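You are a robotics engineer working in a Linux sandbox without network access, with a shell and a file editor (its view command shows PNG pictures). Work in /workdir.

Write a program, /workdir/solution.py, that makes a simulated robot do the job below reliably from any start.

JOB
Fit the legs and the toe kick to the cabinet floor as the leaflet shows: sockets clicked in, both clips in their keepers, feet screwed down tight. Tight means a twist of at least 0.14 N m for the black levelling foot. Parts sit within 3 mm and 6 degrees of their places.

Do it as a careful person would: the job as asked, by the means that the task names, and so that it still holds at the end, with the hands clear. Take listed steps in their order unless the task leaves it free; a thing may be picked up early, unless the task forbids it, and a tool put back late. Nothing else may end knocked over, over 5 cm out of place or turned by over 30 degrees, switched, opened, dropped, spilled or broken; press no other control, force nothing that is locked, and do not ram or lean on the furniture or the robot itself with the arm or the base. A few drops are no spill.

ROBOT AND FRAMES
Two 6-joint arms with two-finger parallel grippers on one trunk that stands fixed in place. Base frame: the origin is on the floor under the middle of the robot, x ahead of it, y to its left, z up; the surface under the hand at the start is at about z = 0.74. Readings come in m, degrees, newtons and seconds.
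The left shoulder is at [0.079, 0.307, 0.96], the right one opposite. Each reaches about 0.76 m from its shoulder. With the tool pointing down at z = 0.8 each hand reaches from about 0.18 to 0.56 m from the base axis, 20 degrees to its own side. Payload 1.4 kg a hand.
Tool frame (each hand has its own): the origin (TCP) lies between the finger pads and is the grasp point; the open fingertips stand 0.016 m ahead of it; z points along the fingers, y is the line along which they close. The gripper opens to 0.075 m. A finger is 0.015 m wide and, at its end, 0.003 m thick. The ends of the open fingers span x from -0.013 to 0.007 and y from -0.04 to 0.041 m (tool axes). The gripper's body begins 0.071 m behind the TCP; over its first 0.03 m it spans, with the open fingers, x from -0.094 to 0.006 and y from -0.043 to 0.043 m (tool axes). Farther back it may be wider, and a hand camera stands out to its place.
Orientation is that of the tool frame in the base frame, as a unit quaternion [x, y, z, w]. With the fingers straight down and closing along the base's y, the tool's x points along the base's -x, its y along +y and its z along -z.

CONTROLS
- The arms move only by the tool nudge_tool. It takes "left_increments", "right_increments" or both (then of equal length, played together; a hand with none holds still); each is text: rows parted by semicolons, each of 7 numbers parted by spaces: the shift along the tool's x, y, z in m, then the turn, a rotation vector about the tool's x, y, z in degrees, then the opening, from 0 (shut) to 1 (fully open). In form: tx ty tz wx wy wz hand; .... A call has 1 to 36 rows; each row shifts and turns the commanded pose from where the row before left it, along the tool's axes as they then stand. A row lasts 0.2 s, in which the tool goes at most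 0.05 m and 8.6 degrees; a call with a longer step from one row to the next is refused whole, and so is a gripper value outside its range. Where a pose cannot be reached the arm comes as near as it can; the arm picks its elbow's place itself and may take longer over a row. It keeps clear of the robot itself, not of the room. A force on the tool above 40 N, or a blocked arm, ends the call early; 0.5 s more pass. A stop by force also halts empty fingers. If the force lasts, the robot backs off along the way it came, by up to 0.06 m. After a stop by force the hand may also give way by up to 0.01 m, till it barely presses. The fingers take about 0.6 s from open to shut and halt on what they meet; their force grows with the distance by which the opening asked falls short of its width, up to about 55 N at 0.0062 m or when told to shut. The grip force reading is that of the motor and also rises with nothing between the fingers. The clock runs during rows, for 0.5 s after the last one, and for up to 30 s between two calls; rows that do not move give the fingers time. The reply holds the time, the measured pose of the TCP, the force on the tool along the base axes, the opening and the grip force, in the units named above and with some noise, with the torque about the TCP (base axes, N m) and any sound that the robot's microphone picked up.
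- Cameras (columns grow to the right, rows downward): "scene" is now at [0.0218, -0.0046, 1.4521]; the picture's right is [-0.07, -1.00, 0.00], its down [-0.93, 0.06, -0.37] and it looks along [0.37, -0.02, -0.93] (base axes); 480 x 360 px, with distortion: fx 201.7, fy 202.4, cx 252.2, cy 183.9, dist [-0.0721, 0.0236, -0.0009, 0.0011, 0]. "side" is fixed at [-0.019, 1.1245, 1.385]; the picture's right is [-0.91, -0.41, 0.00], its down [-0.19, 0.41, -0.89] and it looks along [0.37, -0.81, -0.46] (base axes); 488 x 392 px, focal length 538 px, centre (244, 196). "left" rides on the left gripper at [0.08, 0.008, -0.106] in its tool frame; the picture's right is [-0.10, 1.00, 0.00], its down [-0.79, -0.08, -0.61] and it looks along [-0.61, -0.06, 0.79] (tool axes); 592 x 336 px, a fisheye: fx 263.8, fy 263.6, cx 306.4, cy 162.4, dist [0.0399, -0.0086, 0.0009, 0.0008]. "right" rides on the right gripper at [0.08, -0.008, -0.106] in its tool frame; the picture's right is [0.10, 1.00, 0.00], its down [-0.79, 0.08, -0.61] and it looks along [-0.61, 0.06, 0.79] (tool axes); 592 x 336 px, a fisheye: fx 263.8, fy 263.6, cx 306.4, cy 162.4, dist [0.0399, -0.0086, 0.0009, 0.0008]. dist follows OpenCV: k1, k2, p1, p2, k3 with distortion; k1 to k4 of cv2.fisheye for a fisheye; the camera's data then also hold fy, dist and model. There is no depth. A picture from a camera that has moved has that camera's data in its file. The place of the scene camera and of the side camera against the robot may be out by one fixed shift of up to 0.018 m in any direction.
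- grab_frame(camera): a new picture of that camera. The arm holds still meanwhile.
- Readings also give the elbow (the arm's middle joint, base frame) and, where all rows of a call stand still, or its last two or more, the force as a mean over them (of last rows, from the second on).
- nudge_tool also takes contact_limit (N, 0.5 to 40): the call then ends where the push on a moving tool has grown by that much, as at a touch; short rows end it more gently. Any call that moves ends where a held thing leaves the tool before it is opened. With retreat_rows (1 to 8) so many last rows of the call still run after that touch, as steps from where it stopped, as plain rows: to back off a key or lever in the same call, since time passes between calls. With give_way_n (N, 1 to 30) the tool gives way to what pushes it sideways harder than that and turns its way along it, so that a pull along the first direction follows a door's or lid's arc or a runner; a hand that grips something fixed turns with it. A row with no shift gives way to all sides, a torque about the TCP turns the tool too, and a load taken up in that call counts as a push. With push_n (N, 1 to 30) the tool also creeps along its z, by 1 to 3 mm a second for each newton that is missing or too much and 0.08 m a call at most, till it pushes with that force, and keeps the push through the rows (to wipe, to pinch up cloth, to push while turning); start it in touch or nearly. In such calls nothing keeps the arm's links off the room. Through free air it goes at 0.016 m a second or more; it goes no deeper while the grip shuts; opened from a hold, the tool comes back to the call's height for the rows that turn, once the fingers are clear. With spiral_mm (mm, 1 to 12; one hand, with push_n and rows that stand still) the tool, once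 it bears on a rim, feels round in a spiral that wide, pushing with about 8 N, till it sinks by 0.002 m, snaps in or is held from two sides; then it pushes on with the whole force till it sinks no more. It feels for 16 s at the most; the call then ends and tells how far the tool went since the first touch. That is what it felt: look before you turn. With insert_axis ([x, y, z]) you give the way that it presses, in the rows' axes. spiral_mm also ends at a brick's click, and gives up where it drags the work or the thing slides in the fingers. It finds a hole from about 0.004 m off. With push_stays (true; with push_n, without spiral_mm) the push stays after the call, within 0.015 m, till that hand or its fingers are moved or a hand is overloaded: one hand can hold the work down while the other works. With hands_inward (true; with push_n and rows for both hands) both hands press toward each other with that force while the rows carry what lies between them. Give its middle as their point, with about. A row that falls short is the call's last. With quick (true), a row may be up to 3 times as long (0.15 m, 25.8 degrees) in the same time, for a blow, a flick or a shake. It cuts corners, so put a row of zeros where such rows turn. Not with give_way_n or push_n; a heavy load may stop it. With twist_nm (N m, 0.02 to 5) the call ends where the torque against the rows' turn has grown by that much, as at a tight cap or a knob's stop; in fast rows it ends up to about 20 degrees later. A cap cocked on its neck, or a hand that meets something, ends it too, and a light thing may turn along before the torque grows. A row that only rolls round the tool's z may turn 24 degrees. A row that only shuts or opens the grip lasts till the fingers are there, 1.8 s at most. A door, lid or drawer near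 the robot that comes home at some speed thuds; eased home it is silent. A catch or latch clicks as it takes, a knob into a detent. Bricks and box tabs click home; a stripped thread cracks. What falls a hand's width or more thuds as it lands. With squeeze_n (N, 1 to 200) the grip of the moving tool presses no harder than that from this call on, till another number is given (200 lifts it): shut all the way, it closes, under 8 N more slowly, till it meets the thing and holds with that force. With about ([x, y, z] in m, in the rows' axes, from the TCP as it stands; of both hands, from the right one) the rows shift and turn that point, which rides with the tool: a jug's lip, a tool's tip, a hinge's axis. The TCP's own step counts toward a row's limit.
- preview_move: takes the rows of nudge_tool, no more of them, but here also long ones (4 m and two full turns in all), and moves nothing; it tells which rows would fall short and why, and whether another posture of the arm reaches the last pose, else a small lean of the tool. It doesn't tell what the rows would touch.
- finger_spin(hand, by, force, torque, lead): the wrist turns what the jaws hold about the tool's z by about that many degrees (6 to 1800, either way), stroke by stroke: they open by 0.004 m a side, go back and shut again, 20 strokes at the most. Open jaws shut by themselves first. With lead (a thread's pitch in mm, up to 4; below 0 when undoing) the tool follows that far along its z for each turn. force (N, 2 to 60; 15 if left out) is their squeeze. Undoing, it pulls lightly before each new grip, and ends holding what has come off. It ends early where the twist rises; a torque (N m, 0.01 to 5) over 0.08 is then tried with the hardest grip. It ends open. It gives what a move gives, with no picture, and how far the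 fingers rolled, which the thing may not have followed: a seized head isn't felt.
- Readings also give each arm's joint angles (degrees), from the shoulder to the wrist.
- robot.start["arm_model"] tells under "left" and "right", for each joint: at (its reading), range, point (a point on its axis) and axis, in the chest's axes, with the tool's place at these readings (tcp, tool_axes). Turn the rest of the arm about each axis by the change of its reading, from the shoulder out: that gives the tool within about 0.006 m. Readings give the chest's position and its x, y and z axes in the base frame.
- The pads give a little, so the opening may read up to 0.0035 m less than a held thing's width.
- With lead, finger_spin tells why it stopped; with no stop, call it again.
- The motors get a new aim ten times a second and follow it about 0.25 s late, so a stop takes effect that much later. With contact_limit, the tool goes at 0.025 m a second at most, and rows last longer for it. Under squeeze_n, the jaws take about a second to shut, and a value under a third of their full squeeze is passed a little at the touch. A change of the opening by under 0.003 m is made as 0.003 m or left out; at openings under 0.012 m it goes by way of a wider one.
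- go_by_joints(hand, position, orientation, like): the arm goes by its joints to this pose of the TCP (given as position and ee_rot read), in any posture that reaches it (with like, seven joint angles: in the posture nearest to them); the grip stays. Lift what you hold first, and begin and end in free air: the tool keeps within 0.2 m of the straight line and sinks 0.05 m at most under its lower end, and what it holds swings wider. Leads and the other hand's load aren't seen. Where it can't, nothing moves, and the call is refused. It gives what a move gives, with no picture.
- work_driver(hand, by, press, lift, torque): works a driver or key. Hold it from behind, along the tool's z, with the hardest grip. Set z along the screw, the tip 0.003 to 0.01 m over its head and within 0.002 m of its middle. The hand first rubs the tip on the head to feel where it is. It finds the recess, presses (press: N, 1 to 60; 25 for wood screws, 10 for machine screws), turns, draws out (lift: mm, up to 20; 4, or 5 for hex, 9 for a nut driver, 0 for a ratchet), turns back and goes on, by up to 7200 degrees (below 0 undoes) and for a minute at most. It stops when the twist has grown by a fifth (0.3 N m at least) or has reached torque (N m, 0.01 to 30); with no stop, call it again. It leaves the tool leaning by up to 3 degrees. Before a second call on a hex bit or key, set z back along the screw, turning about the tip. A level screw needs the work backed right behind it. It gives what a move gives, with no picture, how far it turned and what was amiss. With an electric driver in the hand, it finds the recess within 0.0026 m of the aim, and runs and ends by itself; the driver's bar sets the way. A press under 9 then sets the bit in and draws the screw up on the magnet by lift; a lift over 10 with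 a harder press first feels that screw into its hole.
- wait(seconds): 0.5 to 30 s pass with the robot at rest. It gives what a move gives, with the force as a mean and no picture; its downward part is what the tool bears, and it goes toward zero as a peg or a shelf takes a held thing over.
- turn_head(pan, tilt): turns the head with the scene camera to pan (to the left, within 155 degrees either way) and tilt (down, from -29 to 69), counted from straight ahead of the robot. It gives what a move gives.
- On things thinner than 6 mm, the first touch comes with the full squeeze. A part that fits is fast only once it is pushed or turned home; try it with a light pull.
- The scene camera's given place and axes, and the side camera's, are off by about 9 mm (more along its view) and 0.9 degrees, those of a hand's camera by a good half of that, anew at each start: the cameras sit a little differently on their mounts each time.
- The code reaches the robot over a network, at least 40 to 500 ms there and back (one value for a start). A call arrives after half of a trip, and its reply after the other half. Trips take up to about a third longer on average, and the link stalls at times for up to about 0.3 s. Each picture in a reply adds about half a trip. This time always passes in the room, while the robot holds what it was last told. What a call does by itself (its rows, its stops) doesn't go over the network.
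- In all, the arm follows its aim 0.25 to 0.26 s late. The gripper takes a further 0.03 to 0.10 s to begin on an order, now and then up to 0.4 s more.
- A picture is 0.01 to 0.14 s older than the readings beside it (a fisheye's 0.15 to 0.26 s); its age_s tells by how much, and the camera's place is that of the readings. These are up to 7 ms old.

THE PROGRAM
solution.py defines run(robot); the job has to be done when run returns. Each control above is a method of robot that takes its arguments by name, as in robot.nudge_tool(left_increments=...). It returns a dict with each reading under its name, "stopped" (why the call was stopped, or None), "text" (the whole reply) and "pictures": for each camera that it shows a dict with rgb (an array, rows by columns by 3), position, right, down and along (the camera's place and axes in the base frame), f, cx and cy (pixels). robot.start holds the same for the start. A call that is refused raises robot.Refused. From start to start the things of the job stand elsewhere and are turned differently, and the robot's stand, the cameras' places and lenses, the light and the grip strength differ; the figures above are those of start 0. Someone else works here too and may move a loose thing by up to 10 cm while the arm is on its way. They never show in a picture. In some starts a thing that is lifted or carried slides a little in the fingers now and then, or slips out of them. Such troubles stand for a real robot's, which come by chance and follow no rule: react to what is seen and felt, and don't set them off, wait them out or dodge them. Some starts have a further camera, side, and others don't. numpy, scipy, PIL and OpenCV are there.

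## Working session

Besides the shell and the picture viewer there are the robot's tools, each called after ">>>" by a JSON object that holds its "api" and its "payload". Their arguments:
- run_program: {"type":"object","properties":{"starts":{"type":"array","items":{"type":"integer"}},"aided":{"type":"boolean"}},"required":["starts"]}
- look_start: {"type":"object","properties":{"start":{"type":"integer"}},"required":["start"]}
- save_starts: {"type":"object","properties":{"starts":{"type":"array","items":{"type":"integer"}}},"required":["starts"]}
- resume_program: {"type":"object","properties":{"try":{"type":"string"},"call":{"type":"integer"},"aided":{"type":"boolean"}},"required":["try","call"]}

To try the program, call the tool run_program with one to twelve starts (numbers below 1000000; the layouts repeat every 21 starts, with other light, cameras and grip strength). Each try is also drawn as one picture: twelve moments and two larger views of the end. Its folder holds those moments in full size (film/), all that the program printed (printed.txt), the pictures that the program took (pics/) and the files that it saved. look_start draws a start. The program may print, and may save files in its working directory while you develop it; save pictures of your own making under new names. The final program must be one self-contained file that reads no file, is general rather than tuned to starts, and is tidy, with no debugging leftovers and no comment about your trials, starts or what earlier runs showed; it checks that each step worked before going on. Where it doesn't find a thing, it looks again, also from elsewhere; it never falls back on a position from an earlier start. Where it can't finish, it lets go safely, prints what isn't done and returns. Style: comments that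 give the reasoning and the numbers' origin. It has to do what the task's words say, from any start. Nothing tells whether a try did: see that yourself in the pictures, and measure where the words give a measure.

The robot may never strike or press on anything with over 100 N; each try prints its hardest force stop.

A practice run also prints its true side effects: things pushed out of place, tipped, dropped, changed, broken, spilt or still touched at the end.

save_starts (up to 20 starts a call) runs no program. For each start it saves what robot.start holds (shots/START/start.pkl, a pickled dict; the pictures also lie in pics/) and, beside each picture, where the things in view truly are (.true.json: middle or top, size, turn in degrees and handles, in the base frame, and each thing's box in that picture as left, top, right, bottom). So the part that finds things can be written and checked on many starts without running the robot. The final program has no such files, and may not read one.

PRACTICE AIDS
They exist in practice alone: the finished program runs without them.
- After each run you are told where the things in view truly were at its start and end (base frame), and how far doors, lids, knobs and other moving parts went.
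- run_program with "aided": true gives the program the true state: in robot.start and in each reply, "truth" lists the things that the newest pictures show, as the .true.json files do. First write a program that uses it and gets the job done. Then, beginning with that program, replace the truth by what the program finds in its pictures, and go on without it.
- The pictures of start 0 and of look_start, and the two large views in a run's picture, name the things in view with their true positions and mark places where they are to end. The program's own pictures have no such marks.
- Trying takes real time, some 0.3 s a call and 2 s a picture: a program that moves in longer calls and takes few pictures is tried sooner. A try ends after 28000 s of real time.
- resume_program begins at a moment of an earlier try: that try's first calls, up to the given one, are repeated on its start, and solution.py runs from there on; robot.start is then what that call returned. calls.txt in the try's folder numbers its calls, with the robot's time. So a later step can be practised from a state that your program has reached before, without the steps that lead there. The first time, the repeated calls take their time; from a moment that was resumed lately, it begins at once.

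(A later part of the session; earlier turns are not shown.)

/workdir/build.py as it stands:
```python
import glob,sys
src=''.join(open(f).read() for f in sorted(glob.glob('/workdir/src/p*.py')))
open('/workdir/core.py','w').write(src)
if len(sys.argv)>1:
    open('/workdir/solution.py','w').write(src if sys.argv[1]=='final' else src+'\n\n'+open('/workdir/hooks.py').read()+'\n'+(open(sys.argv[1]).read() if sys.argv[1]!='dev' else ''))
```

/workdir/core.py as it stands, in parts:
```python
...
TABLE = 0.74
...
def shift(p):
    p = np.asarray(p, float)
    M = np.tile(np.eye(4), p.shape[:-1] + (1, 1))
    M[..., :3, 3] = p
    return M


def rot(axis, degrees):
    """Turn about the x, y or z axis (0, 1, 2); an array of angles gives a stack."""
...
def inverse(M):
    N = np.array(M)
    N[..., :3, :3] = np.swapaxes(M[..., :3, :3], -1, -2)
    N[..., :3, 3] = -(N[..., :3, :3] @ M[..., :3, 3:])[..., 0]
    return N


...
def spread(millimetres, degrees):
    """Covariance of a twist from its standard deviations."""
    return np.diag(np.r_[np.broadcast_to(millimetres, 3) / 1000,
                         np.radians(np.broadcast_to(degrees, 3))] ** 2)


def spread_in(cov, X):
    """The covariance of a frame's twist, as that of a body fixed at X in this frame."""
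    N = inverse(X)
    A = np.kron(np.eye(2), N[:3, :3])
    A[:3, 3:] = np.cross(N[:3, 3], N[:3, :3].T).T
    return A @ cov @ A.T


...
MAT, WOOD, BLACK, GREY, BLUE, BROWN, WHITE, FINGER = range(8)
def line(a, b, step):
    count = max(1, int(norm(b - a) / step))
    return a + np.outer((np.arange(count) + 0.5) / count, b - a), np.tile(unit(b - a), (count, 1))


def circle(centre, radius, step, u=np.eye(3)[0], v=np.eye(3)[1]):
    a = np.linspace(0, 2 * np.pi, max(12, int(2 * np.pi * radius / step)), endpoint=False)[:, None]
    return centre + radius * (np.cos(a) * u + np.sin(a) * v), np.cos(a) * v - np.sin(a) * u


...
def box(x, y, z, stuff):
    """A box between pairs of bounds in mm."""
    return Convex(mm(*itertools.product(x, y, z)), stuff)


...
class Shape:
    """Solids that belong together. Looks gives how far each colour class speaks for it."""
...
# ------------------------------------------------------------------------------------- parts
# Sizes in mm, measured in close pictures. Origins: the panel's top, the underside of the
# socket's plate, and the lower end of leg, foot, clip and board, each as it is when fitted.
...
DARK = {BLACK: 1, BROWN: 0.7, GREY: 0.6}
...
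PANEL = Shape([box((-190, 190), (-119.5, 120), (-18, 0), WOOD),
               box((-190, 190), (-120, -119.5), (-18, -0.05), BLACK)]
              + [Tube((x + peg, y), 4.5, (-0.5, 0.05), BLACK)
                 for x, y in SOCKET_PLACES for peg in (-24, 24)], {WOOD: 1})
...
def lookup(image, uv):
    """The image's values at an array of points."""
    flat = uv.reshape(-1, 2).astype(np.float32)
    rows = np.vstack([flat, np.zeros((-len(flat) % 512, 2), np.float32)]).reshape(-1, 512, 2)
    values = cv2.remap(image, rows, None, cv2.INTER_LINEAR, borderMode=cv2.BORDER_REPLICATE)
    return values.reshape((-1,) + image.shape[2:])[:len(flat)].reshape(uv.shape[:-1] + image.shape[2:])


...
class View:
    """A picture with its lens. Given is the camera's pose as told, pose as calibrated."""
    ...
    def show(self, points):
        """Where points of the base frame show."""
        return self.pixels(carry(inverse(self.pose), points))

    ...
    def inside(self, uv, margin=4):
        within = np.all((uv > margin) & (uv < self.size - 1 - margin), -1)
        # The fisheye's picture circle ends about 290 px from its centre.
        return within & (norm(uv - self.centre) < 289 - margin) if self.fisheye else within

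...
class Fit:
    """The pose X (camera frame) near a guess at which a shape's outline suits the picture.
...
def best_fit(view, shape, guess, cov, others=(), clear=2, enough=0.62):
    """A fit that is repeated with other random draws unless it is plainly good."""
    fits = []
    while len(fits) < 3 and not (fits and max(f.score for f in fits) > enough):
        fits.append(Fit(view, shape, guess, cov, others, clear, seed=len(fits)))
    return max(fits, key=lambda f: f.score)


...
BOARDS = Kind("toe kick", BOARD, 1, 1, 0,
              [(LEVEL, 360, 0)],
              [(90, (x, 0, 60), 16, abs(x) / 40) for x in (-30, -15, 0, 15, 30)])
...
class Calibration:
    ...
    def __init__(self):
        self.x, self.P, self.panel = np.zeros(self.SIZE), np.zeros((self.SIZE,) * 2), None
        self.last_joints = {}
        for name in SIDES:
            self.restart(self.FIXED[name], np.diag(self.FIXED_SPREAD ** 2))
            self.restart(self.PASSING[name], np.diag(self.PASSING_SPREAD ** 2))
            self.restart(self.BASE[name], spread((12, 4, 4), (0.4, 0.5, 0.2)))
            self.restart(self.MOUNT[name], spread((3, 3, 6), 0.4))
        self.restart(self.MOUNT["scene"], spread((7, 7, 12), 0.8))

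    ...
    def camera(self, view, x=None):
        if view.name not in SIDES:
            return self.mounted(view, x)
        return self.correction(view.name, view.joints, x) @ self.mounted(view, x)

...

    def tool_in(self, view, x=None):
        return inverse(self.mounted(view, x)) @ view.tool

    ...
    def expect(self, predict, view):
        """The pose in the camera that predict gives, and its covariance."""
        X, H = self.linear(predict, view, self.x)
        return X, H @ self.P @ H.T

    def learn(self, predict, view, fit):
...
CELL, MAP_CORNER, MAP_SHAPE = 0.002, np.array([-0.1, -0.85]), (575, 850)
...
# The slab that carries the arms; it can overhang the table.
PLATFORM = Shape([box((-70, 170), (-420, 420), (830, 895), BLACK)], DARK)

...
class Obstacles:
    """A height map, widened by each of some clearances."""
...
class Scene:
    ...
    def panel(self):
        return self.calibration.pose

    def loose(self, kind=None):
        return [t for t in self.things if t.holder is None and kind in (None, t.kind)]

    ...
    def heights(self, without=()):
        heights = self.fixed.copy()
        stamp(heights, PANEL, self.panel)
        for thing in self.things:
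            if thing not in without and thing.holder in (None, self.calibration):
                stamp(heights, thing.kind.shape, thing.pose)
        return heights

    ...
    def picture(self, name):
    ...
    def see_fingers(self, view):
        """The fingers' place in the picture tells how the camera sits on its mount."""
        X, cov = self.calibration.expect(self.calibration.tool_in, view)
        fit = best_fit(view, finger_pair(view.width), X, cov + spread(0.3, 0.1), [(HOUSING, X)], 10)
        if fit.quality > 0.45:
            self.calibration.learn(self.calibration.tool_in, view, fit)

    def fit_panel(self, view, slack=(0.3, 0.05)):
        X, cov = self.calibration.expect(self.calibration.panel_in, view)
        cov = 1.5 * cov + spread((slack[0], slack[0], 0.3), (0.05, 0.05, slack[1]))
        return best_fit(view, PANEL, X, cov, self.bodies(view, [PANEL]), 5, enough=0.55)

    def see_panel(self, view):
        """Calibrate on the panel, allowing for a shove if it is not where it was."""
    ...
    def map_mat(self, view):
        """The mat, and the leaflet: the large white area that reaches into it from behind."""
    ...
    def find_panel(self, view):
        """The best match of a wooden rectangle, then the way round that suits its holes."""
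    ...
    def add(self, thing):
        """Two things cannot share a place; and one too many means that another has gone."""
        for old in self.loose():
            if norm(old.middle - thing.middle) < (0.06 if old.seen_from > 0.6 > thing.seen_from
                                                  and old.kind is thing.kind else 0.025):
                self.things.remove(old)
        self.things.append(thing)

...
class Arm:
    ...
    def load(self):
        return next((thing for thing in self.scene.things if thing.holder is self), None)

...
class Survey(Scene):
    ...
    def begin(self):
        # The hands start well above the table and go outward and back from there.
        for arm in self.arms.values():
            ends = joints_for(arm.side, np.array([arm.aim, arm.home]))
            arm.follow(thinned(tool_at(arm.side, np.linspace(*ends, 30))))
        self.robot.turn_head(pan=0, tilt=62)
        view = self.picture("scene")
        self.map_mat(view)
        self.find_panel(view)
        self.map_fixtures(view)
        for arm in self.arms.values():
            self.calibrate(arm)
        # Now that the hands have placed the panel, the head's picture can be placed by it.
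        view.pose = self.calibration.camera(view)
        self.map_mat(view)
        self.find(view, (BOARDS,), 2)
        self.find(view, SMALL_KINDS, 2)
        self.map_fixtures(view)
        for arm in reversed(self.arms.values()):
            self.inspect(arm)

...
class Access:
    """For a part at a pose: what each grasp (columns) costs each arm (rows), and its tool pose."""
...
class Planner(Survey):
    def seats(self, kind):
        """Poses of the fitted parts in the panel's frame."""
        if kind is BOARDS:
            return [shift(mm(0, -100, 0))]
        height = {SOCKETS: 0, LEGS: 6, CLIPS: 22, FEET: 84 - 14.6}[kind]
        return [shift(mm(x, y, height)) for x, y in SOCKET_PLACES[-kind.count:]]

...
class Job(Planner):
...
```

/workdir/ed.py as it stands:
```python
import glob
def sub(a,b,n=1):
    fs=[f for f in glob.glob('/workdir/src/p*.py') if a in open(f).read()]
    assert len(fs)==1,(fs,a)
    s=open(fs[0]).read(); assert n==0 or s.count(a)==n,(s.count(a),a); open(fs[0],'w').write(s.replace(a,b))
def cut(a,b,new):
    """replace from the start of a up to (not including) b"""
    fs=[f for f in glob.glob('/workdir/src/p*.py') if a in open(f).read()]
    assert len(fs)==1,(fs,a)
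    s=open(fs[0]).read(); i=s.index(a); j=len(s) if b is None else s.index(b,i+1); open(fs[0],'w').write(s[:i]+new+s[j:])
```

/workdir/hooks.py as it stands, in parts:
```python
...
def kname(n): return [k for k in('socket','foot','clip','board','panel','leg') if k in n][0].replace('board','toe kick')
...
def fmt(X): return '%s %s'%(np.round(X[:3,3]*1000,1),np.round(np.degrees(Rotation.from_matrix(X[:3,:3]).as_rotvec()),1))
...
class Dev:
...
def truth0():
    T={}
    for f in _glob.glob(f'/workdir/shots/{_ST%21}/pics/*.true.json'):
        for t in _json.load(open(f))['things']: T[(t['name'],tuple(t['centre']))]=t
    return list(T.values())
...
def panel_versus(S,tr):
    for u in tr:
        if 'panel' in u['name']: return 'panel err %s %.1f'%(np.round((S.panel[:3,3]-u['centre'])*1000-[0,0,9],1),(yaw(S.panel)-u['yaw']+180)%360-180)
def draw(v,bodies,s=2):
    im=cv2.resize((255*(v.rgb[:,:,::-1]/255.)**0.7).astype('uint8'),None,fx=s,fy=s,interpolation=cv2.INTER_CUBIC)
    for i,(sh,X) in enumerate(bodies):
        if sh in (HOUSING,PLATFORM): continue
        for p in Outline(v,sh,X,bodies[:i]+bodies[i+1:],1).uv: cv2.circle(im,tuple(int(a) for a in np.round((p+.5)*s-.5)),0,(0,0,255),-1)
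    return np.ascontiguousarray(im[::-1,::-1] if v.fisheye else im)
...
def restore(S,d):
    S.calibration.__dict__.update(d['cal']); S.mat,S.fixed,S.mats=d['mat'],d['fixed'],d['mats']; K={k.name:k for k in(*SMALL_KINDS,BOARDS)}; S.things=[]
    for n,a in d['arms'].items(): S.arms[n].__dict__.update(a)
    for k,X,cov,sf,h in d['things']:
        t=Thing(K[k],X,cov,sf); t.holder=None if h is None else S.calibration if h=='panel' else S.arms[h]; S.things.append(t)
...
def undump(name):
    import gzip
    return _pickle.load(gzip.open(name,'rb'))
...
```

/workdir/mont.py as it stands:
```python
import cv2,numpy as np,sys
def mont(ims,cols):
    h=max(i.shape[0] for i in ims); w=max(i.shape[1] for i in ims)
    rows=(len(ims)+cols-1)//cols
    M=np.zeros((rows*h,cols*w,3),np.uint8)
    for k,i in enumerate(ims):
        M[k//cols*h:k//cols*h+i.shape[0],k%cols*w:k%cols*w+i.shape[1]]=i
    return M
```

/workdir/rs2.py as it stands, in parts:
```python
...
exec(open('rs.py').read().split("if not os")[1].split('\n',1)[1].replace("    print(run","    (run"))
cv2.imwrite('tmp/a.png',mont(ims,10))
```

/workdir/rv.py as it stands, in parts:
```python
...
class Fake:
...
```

```bash
cd /workdir && cat > t20.py <<'E'
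from rv import *
S=Job(Fake()); restore(S,undump('runs/019_start8/cp_278.gz')); t=S.loose(BOARDS)[0]; print(fmt(t.pose))
arms=list(S.arms.values())
for tag,h in (('all',S.heights([t])),('flat',np.full(MAP_SHAPE,TABLE,np.float32))):
    a=Access(arms,BOARDS,t.pose,Obstacles(h)); print(tag,np.isfinite(a.costs).sum(1),a.costs.min(1))
g=Access(arms,BOARDS,S.panel@S.seats(BOARDS)[0],Obstacles(S.heights()),0.025); print(np.isfinite(g.costs).sum(1),g.costs.min(1),(a.costs+g.costs).min(1))
import json
for s in range(21):
    T={}
    for f in glob.glob(f'shots/{s}/pics/*.true.json'):
        for u in json.load(open(f))['things']: T[kname(u['name'])]=u
    print(s,T['panel']['centre'][:2],T['panel']['yaw'],T['toe kick']['centre'][:2],T['toe kick']['yaw'])
E
python3 t20.py; python3 - <<'E'
import cv2,numpy as np
a=cv2.imread('/workdir/runs/019_start8/film.png'); print(a.shape)
import glob; print(sorted(glob.glob('/workdir/runs/019_start8/film/*')))
E
```

```text
[213.4  37.8 737.9] [-0.9 -0.  91.7]
all [0 0] [inf inf]
flat [48 42] [0.2 0.2]
[45 38] [0.2 0.3] [inf inf]
0 [0.513, -0.071] -95.0 [0.307, -0.008] -93.0
1 [0.448, 0.055] -86.0 [0.255, 0.093] -90.0
2 [0.414, 0.094] 90.0 [0.217, 0.145] -80.0
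3 [0.46, 0.04] -90.0 [0.256, 0.048] 82.0
4 [0.47, -0.078] -92.0 [0.264, 0.043] 81.0
5 [0.514, 0.037] -91.0 [0.308, -0.136] 96.0
6 [0.449, 0.066] -84.0 [0.251, 0.051] -86.0
7 [0.466, -0.081] -89.0 [0.283, 0.071] -94.0
8 [0.403, 0.046] -87.0 [0.207, 0.035] 92.0
9 [0.489, -0.064] -93.0 [0.288, -0.013] -95.0
10 [0.508, 0.037] -94.0 [0.332, 0.145] -92.0
11 [0.418, 0.02] -91.0 [0.237, 0.033] 95.0
12 [0.452, -0.064] 89.0 [0.256, -0.012] -96.0
13 [0.519, 0.038] -92.0 [0.308, 0.133] -94.0
14 [0.525, 0.102] 85.0 [0.319, 0.113] -84.0
15 [0.458, 0.022] -94.0 [0.269, 0.045] -98.0
16 [0.462, -0.073] -85.0 [0.275, 0.079] -84.0
17 [0.41, 0.09] -90.0 [0.244, 0.056] 93.0
18 [0.41, 0.04] -90.0 [0.188, 0.118] -88.0
19 [0.414, -0.046] -90.0 [0.23, 0.058] -91.0
20 [0.541, -0.022] 92.0 [0.302, 0.067] -88.0
(1000, 1280, 3)
['/workdir/runs/019_start8/film/00_0s.png', '/workdir/runs/019_start8/film/01_25s.png', '/workdir/runs/019_start8/film/02_57s.png', '/workdir/runs/019_start8/film/03_86s.png', '/workdir/runs/019_start8/film/04_110s.png', '/workdir/runs/019_start8/film/05_143s.png', '/workdir/runs/019_start8/film/06_187s.png', '/workdir/runs/019_start8/film/07_238s.png', '/workdir/runs/019_start8/film/08_298s.png', '/workdir/runs/019_start8/film/09_377s.png', '/workdir/runs/019_start8/film/10_472s.png', '/workdir/runs/019_start8/film/11_555s.png']
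```

View /workdir/runs/020_start8/film.png

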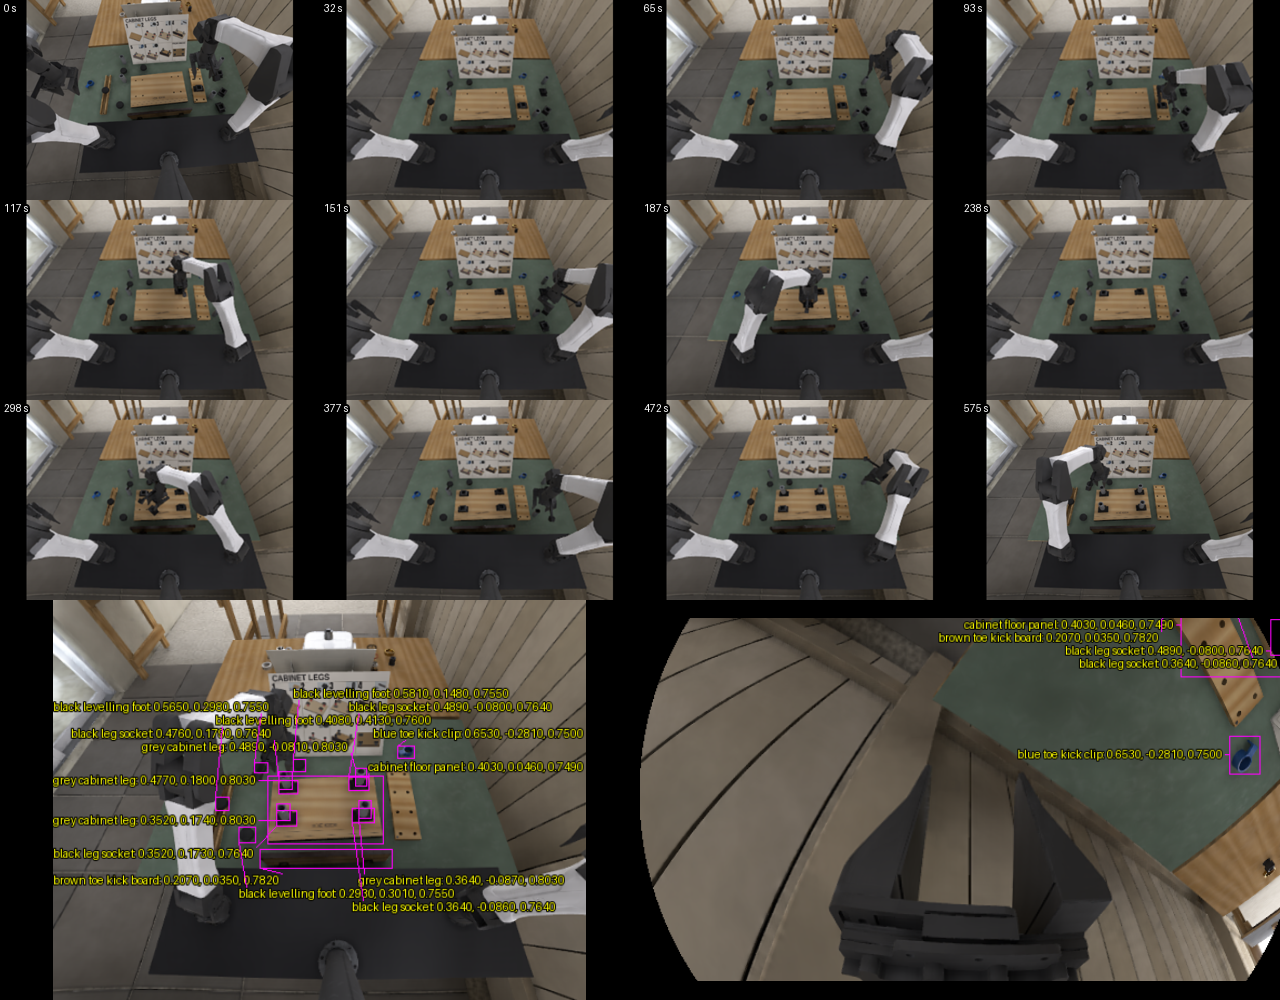

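```bash
cd /workdir && ls shots/8/pics shots/18/pics shots/19/pics shots/2/pics | grep png; cat > t21.py <<'E'
from core import *
import pickle,sys
from mont import mont
ims=[]
for s in (18,8,19,2,0,17,11):
    st=pickle.load(open(f'shots/{s}/start.pkl','rb'))
    if 'side' not in st['pictures']: continue
    for cam in ('side','scene'):
        v=View(st['pictures'][cam]); im=cv2.resize((255*(v.rgb[:,:,::-1]/255)**.6).astype('uint8'),None,fx=1.6,fy=1.6,interpolation=cv2.INTER_CUBIC)
        for a,b in PLATFORM.solids[0].lines:
            for p in v.show(np.linspace(a,b,60)): cv2.circle(im,tuple(int(x) for x in (p+.5)*1.6),0,(0,0,255),-1)
        cv2.putText(im,str(s),(4,16),0,.6,(0,255,255),2); ims.append(im)
    if len(ims)>=4: break
cv2.imwrite('tmp/a.png',mont(ims,2))
E
python3 t21.py
```

```text
000_left.png
000_right.png
000_scene.png
000_side.png
000_left.png
000_right.png
000_scene.png
000_side.png
000_left.png
000_right.png
000_scene.png
000_side.png
000_left.png
000_right.png
000_scene.png
000_side.png
```

View /workdir/tmp/a.png

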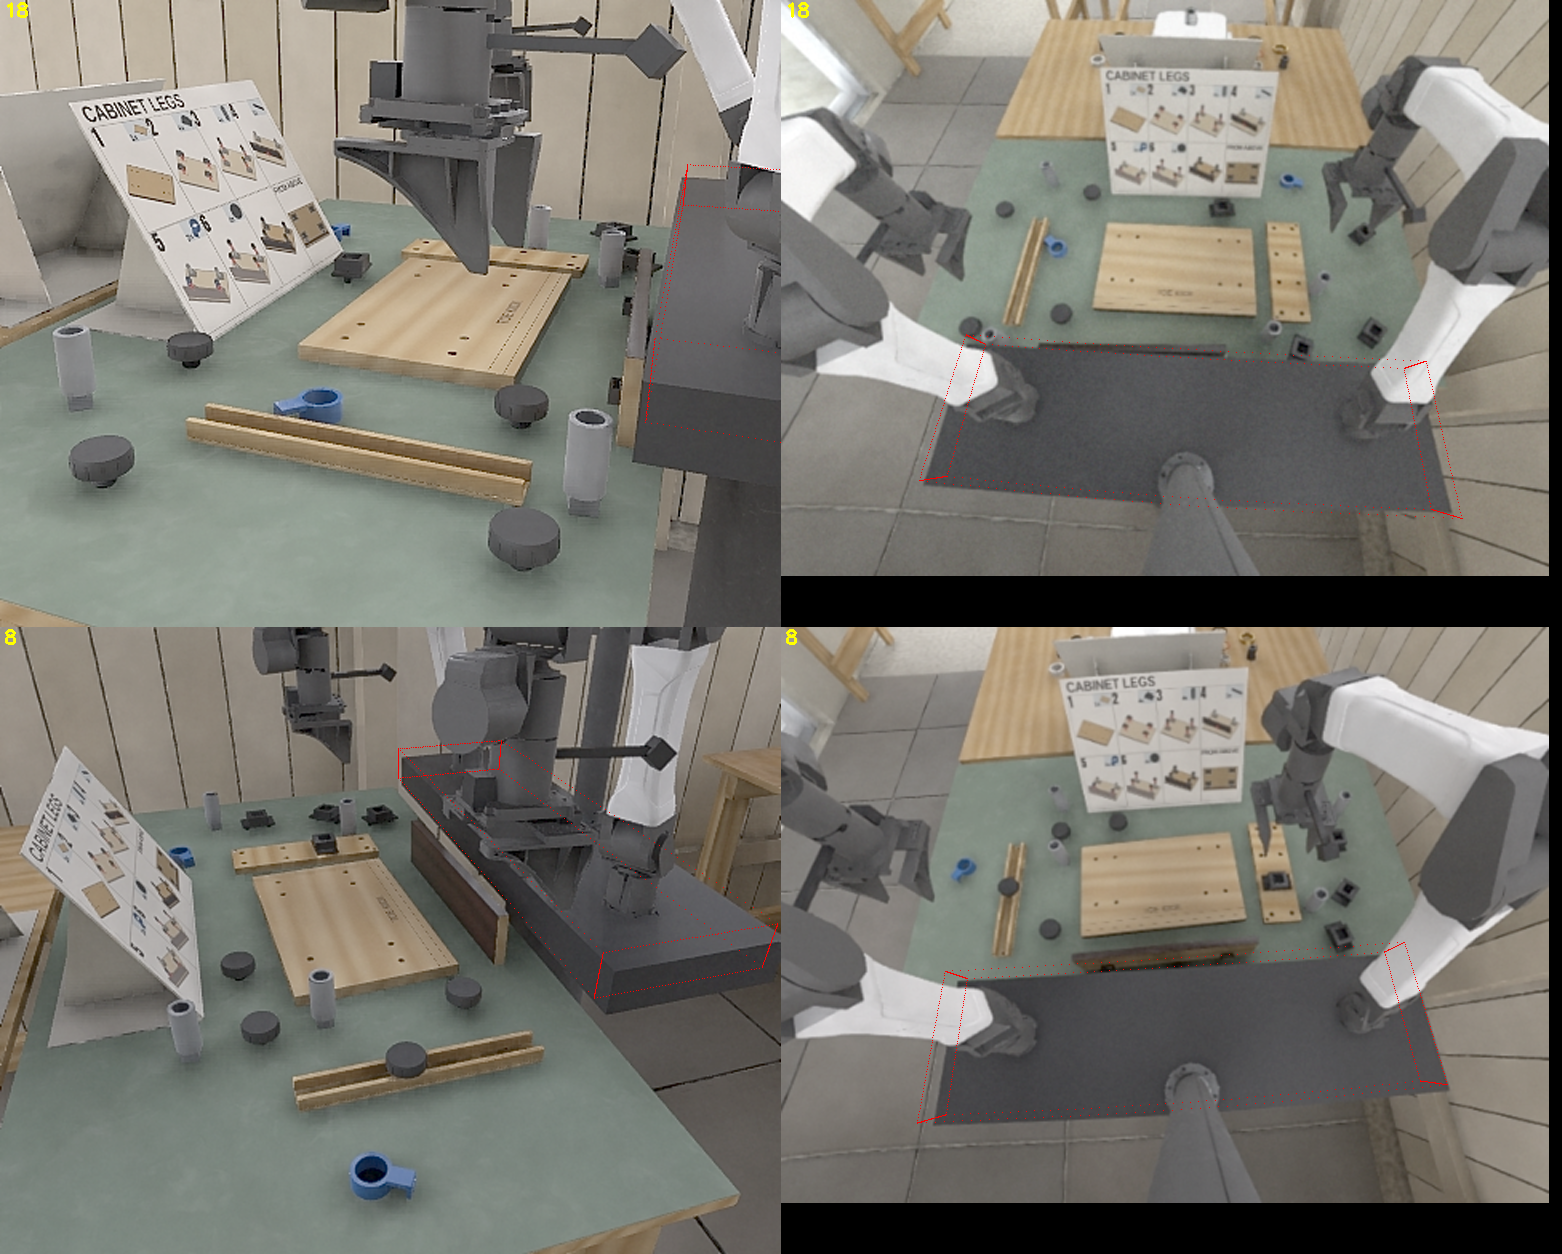

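```bash
cd /workdir && cat > t21.py <<'E'
from rv import *
import pickle,json
# gradient strength along candidate lines (x, z) parallel to y, summed over all pictures
xs=np.arange(0.13,0.2,0.001); zs=np.arange(0.79,0.92,0.001); acc={'side':0,'scene':0}; n=0
for s in range(21):
    st=pickle.load(open(f'shots/{s}/start.pkl','rb'))
    for cam in ('side','scene'):
        if cam not in st['pictures']: continue
        v=View(st['pictures'][cam]); P=[u for u in json.load(open(f'shots/{s}/pics/000_{cam}.true.json'))['things'] if 'panel' in u['name']]
        if not P: continue
        P=shift(np.add(P[0]['centre'],[0,0,.009]))@rot(2,P[0]['yaw']); X=inverse(v.pose)@P
        f=best_fit(v,PANEL,X,spread_in(spread((7,7,12),0.8),X)+spread(0.4,(0,0,0.3)))
        if f.quality<0.6: continue
        v.pose=P@inverse(f.X); n+=1
        g=np.hypot(cv2.Sobel(v.tone[...,0],cv2.CV_32F,1,0),cv2.Sobel(v.tone[...,0],cv2.CV_32F,0,1))
        pts=np.stack(np.meshgrid(xs,np.linspace(-.25,.4 if cam=='side' else .25,40),zs,indexing='ij'),-1); uv=v.show(pts)
        acc[cam]=acc[cam]+np.median(np.minimum(lookup(g,uv),1.2)*v.inside(uv),1)
ims=[cv2.resize(np.uint8(255*(a/a.max()).T[::-1]),None,fx=6,fy=6,interpolation=cv2.INTER_NEAREST) for a in (acc['side'],acc['scene'])]
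im=np.dstack([ims[0]*0,ims[0],ims[1]]); im=np.ascontiguousarray(im)
for x in (0.15,0.16,0.17,0.18): cv2.line(im,(int((x-.13)*6000)+3,0),(int((x-.13)*6000)+3,800),(255,80,0),1); cv2.putText(im,str(x),(int((x-.13)*6000),12),0,.4,(255,255,255))
for z in (0.8,0.82,0.84,0.86,0.88,0.9): y=int((zs[-1]-z)*6000)+3; cv2.line(im,(0,y),(500,y),(255,80,0),1); cv2.putText(im,str(z),(0,y),0,.4,(255,255,255))
cv2.imwrite('tmp/a.png',im); print(n)
E
python3 t21.py
```

```text
36
```

View /workdir/tmp/a.png

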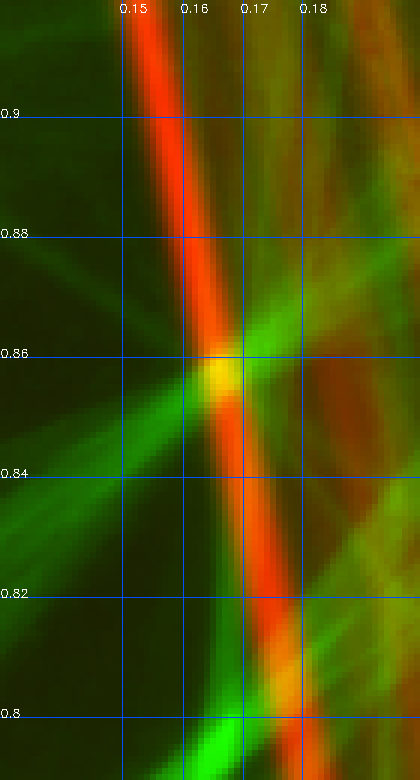

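```bash
cd /workdir && cat > t21.py <<'E'
from rv import *
import pickle,json
xs=np.arange(-0.12,0.2,0.001); ys=np.arange(-0.47,0.47,0.001); A=[];B=[]
for s in range(21):
    st=pickle.load(open(f'shots/{s}/start.pkl','rb')); cam='scene'
    v=View(st['pictures'][cam]); P=[u for u in json.load(open(f'shots/{s}/pics/000_{cam}.true.json'))['things'] if 'panel' in u['name']]
    P=shift(np.add(P[0]['centre'],[0,0,.009]))@rot(2,P[0]['yaw']); X=inverse(v.pose)@P
    f=best_fit(v,PANEL,X,spread_in(spread((7,7,12),0.8),X)+spread(0.4,(0,0,0.3)))
    if f.quality<0.6: continue
    v.pose=P@inverse(f.X)
    g=np.hypot(cv2.Sobel(v.tone[...,0],cv2.CV_32F,1,0),cv2.Sobel(v.tone[...,0],cv2.CV_32F,0,1))
    a=np.median(lookup(g,v.show(np.stack(np.meshgrid(xs,np.linspace(-.25,.25,60),[0.857],indexing='ij'),-1)))[...,0],1)
    b=np.median(lookup(g,v.show(np.stack(np.meshgrid(np.linspace(-0.04,0.03,20),ys,[0.857],indexing='ij'),-1)))[...,0],0)
    A.append([xs[xs<0][a[xs<0].argmax()],xs[xs>0.1][a[xs>0.1].argmax()],ys[ys<-.36][b[ys<-.36].argmax()],ys[ys>.36][b[ys>.36].argmax()]])
print(np.array(A).T*1000,np.median(A,0)*1000)
E
python3 t21.py; grep -h "panel err" runs/019*/log.txt | sed 's/.*panel err/panel err/' | awk 'NR%12==0'
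```

```text
[[ -73.  -74.  -75.   -8.  -23.  -37. -112.  -73. -107.   -5.  -74.  -77.  -20.   -7. -116.   -2.  -73.  -76.  -74.  -26.  -86.]
 [ 167.  167.  165.  170.  170.  184.  167.  168.  165.  167.  167.  166.  166.  177.  188.  168.  167.  165.  167.  166.  164.]
 [-427. -429. -431. -429. -427. -377. -365. -433. -432. -429. -430. -431. -433. -423. -361. -375. -433. -430. -431. -385. -431.]
 [ 429.  429.  432.  430.  428.  433.  429.  423.  429.  426.  428.  433.  434.  429.  431.  430.  424.  432.  430.  390.  432.]] [ -73.  167. -429.  429.]
panel err [-4.6  0.5  0.1] 0.4
panel err [-4.   0.2 -0.1] -0.1
panel err [-4.1  0.2 -0.2] -0.1
panel err [-0.4 -2.6  0.1] -0.7
panel err [ 0.2 -3.4 -0. ] -0.8
panel err [ 0.3 -3.3 -0.2] -0.8
panel err [ 0.2 -3.2 -0.1] -0.7
```

```bash
cd /workdir && python3 - <<'E'
from ed import *
sub("PLATFORM = Shape([box((-70, 170), (-420, 420), (830, 895), BLACK)], DARK)","PLATFORM = Shape([box((-74, 166), (-430, 430), (797, 857), BLACK)], DARK)")
sub('''    def tool_in(self, view, x=None):''','''    def base_in(self, view, x):
        return inverse(self.camera(view, x))

    def tool_in(self, view, x=None):''')
sub('''    def fit_panel(self, view, slack''','''    def see_platform(self, view):
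        """The robot's own platform tells how the head camera sits."""
        X, cov = self.calibration.expect(self.calibration.base_in, view)
        fit = best_fit(view, PLATFORM, X, cov, enough=0.4)
        if fit.quality > 0.2:
            self.calibration.learn(self.calibration.base_in, view, fit)

    def fit_panel(self, view, slack''')
sub('''        view = self.picture("scene")
        self.map_mat(view)
        self.find_panel(view)''','''        view = self.picture("scene")
        self.see_platform(view)
        self.map_mat(view)
        self.find_panel(view)''')
E
python3 build.py; cat > t22.py <<'E'
from rv import *
import rv
rv.log=lambda *a:None
for run in sorted(glob.glob('runs/01[0129]*')):
  fs=sorted(glob.glob(run+'/v*.gz')); rv._ST=int(run.split('start')[-1]); tr=truth0(); out=[]
  for use in (0,1):
    f=Fake(); S=Planner(f); Dev.scene=S
    def pic(i):
        d=undump(fs[i]); f.pic=d['pic']; Dev.truth=tr
        for n,a in d['state']['arms'].items(): S.arms[n].__dict__.update(a)
        return S.picture(d['name'])
    v=pic(0)
    if use: S.see_platform(v); out.append('q%.2f'%Dev.last.quality)
    S.map_mat(v); S.find_panel(v); out.append(panel_versus(S,tr)[10:])
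    for i in range(1,7): w=pic(i); S.see_fingers(w); S.see_panel(w)
    out.append(panel_versus(S,tr)[10:]+' |')
  c=S.calibration; print(run[5:],*out,c.x[12:15]*1000,c.x[36:39]*1000)
E
python3 t22.py
```

```text
010_start2 [ 2.1 14.  -0. ] -0.0 [-0.3  5.2  0.1] 0.1 | q0.72 [ 0.4 -0.5 -0.3] 0.1 [ 0.3 -0.3 -0.2] 0.1 | [ 4.3 -2.4 -2.7] [0. 0. 0.]
010_start3 [-15.   -3.9   0.1] 0.4 [-4.4 -0.8 -0. ] 0.2 | q0.71 [-3.  -0.7 -0.2] -0.1 [-2.9 -0.7 -0.2] -0.1 | [-18.9  -2.3   0.5] [-0.9  2.9 -0. ]
011_start0 [-13.2  -7.6   0.1] -0.0 [-0.8 -2.6  0.2] 0.4 | q0.61 [-1.4  1.   0.1] 0.3 [-1.2  0.7  0.1] 0.3 | [-8.   1.3 -0.6] [-17.9   2.1  -0.8]
011_start12 [-5.   5.3  0.1] 0.1 [-6.9 -1.2  0.2] 0.0 | q0.75 [-0.1  1.6 -0.4] 0.2 [-0.2  1.3 -0.2] 0.2 | [12.6  0.6 -0.5] [ 3.3  3.1 -1.7]
011_start14 [ 44.7 -14.3   0. ] -0.6 [20.7 -0.9  0. ] -0.2 | q0.52 [26.  14.1 -0.1] -0.5 [24.4 12.6 -0.1] -0.2 | [23.3  4.2 -0.7] [21.3 10.1  1.9]
011_start2 [ 1.7 11.9 -0. ] -0.5 [-4.4  4.7  0.2] -0.5 | q0.73 [-0.2 -0.5 -0.3] 0.1 [-0.3 -0.2 -0.1] 0.1 | [ 2.2 -1.5 -2. ] [17.1 -3.4 -1.4]
011_start5 [ -5.2 -12.4   0.1] -0.3 [-2.   0.3  0.2] 0.1 | q0.62 [ -2.  -15.9   1.9] 0.6 [ -1.8 -13.6   1.8] 0.6 | [ 9.2 -8.3  1.1] [-15.4  -9.1  -1.1]
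012_start3 [-14.9  -4.2   0.1] 0.4 [-4.5  0.5  0.1] 0.3 | q0.71 [-2.9 -0.4 -0.2] -0.1 [-2.8 -0.3 -0.1] -0.1 | [-19.   -3.8  -0.5] [-0.6  2.7 -0.5]
012_start8 [ -3.  -12.5   0.1] -0.2 [-0.4 -3.1  0.1] -0.9 | q0.64 [-0.  -0.4 -0.1] -0.2 [-0.  -0.6 -0. ] -0.3 | [-8.4 -3.  -0.9] [ 4.1  3.1 -0.4]
019_start3 [-14.7  -3.1   0.1] 0.4 [-4.6  0.5  0.1] 0.4 | q0.69 [-3.3 -1.9 -0.1] -0.3 [-3.1 -1.7 -0.1] -0.2 | [-18.1  -4.1   0.1] [-1.6  2.2 -0.5]
019_start8 [ -3.  -12.5   0.1] -0.2 [-0.5 -2.8  0.2] -0.9 | q0.64 [-0.  -0.4 -0.1] -0.2 [-0.  -0.6 -0. ] -0.3 | [-8.6 -3.4 -0.9] [ 4.5  2.9 -0.6]
```

```bash
cd /workdir && python3 - <<'E'
from ed import *
sub('spread((7, 7, 12), 0.8))','spread((9, 9, 14), 0.9))')
sub('''        fit = best_fit(view, PLATFORM, X, cov, enough=0.4)
        if fit.quality > 0.2:''','''        fit = max((Fit(view, PLATFORM, X, 1.5 * cov, seed=seed) for seed in range(8)), key=lambda f: f.score)
        if fit.quality > 0.5:''')
E
python3 build.py; cat > t22.py <<'E'
from rv import *
import rv,pickle
rv.log=lambda *a:None
def test(pic,tr,tag):
    f=Fake(); S=Planner(f); Dev.scene=S; f.pic=pic; v=S.picture('scene'); S.see_platform(v); o=S.calibration.x[48:54].copy()
    S.map_mat(v); S.find_panel(v); print(tag,panel_versus(S,tr),o[:3]*1000,np.degrees(o[3:]))
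    return draw(v,[(Shape(PLATFORM.solids,DARK),inverse(v.pose))],1.5)
ims=[]
for run in ('011_start14','011_start5','011_start0'):
    rv._ST=int(run.split('start')[-1]); ims.append(test(undump(f'runs/{run}/v001.gz')['pic'],truth0(),run))
for s in range(21):
    rv._ST=s; test(pickle.load(open(f'shots/{s}/start.pkl','rb'))['pictures']['scene'],truth0(),s)
cv2.imwrite('tmp/a.png',mont(ims,2))
E
python3 t22.py
```

```text
011_start14 panel err [ 1.3 -0.6 -0.1] -0.0 [-0.6 11.1 21.8] [-0.9 -0.2 -0.5]
011_start5 panel err [-0.7 -0.7 -0.3] 0.3 [-3.4  2.4 21.5] [ 0.2 -0.7 -0.3]
011_start0 panel err [-1.6  1.3 -0. ] 0.3 [-6.2 -6.1 21.1] [-0.  -0.2 -0.2]
0 panel err [-1.6  0.9 -0.1] 0.3 [-6.7 -7.5 20.7] [ 0.1 -0.2 -0.2]
1 panel err [-1.5 -0.5 -0.1] -0.1 [-0.5 -0.3 13.5] [ 0.3  0.4 -0. ]
2 panel err [ 1.  -0.1 -0.5] 0.1 [ 2.   1.6 -1.4] [-0.8  0.8 -0.5]
3 panel err [-3.2 -2.  -0.1] -0.2 [ 0.4 -1.4 15.9] [0.8 0.1 0.3]
4 panel err [-4.2  0.8  0.1] 0.2 [-1.7 -3.  15.1] [ 0.4 -0.4 -0.7]
5 panel err [  -2.6 -128.4    0.4] 0.5 [-1.9  0.6 13.7] [ 0.3 -0.5 -0.4]
6 panel err [-1.2 -4.1  0.1] -0.4 [2.3 3.2 1.8] [-0.1 -0.  -1.1]
7 panel err [-2.7 -0.1  0. ] -0.6 [10.2  6.8 22.4] [-0.8  0.1 -0.8]
8 panel err [ 0.  -0.1 -0.2] -0.2 [-6.5 -5.2 12.4] [-0.2 -0.6  0. ]
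9 panel err [  -8.7 -116.     0. ] -179.9 [-0.4  4.3 21.8] [ 0.2 -0.5  0.2]
10 panel err [-1.2  1.  -0.1] 0.1 [-4.3  4.  11.4] [-0.8  0.6 -0.3]
11 panel err [-0.1  0.8 -0.2] 0.2 [ 3.   8.4 33.1] [-0.6 -0.2  0. ]
12 panel err [ 0.3  1.1 -0.5] 0.1 [ 7.4  3.6 20.8] [ 0.2  0.3 -0.2]
13 panel err [-3.2  0.9  0.1] 0.4 [-3.3 10.5 -4.7] [-0.7 -0.5  0.2]
14 panel err [ 1.1 37.5  0.4] -0.1 [ -6.4   1.1 -10.7] [-0.4 -1.1 -0.1]
15 panel err [ -5.2 -19.5   3.2] 0.3 [ 4.8 -3.2  0. ] [ 0.6  0.7 -0.2]
16 panel err [-0.7  1.4 -0.3] -0.4 [5.5 4.6 2.7] [-1.3  0.   0.4]
17 panel err [ 1.3 -0.2 -0.4] 0.1 [-4.2  5.1 12.1] [-0.9  0.7 -0.6]
18 panel err [-0.7  0.1 -0.3] 0.1 [-4.4  1.6 10.9] [-0.2  0.8  0.5]
19 panel err [-2.  10.5  1.9] 0.0 [-4.9  1.9 17.9] [ 0.2 -0.8  0.1]
20 panel err [ 0.1  0.4 -0. ] 0.0 [14.6 -3.  24.7] [0.2 0.6 0.2]
```

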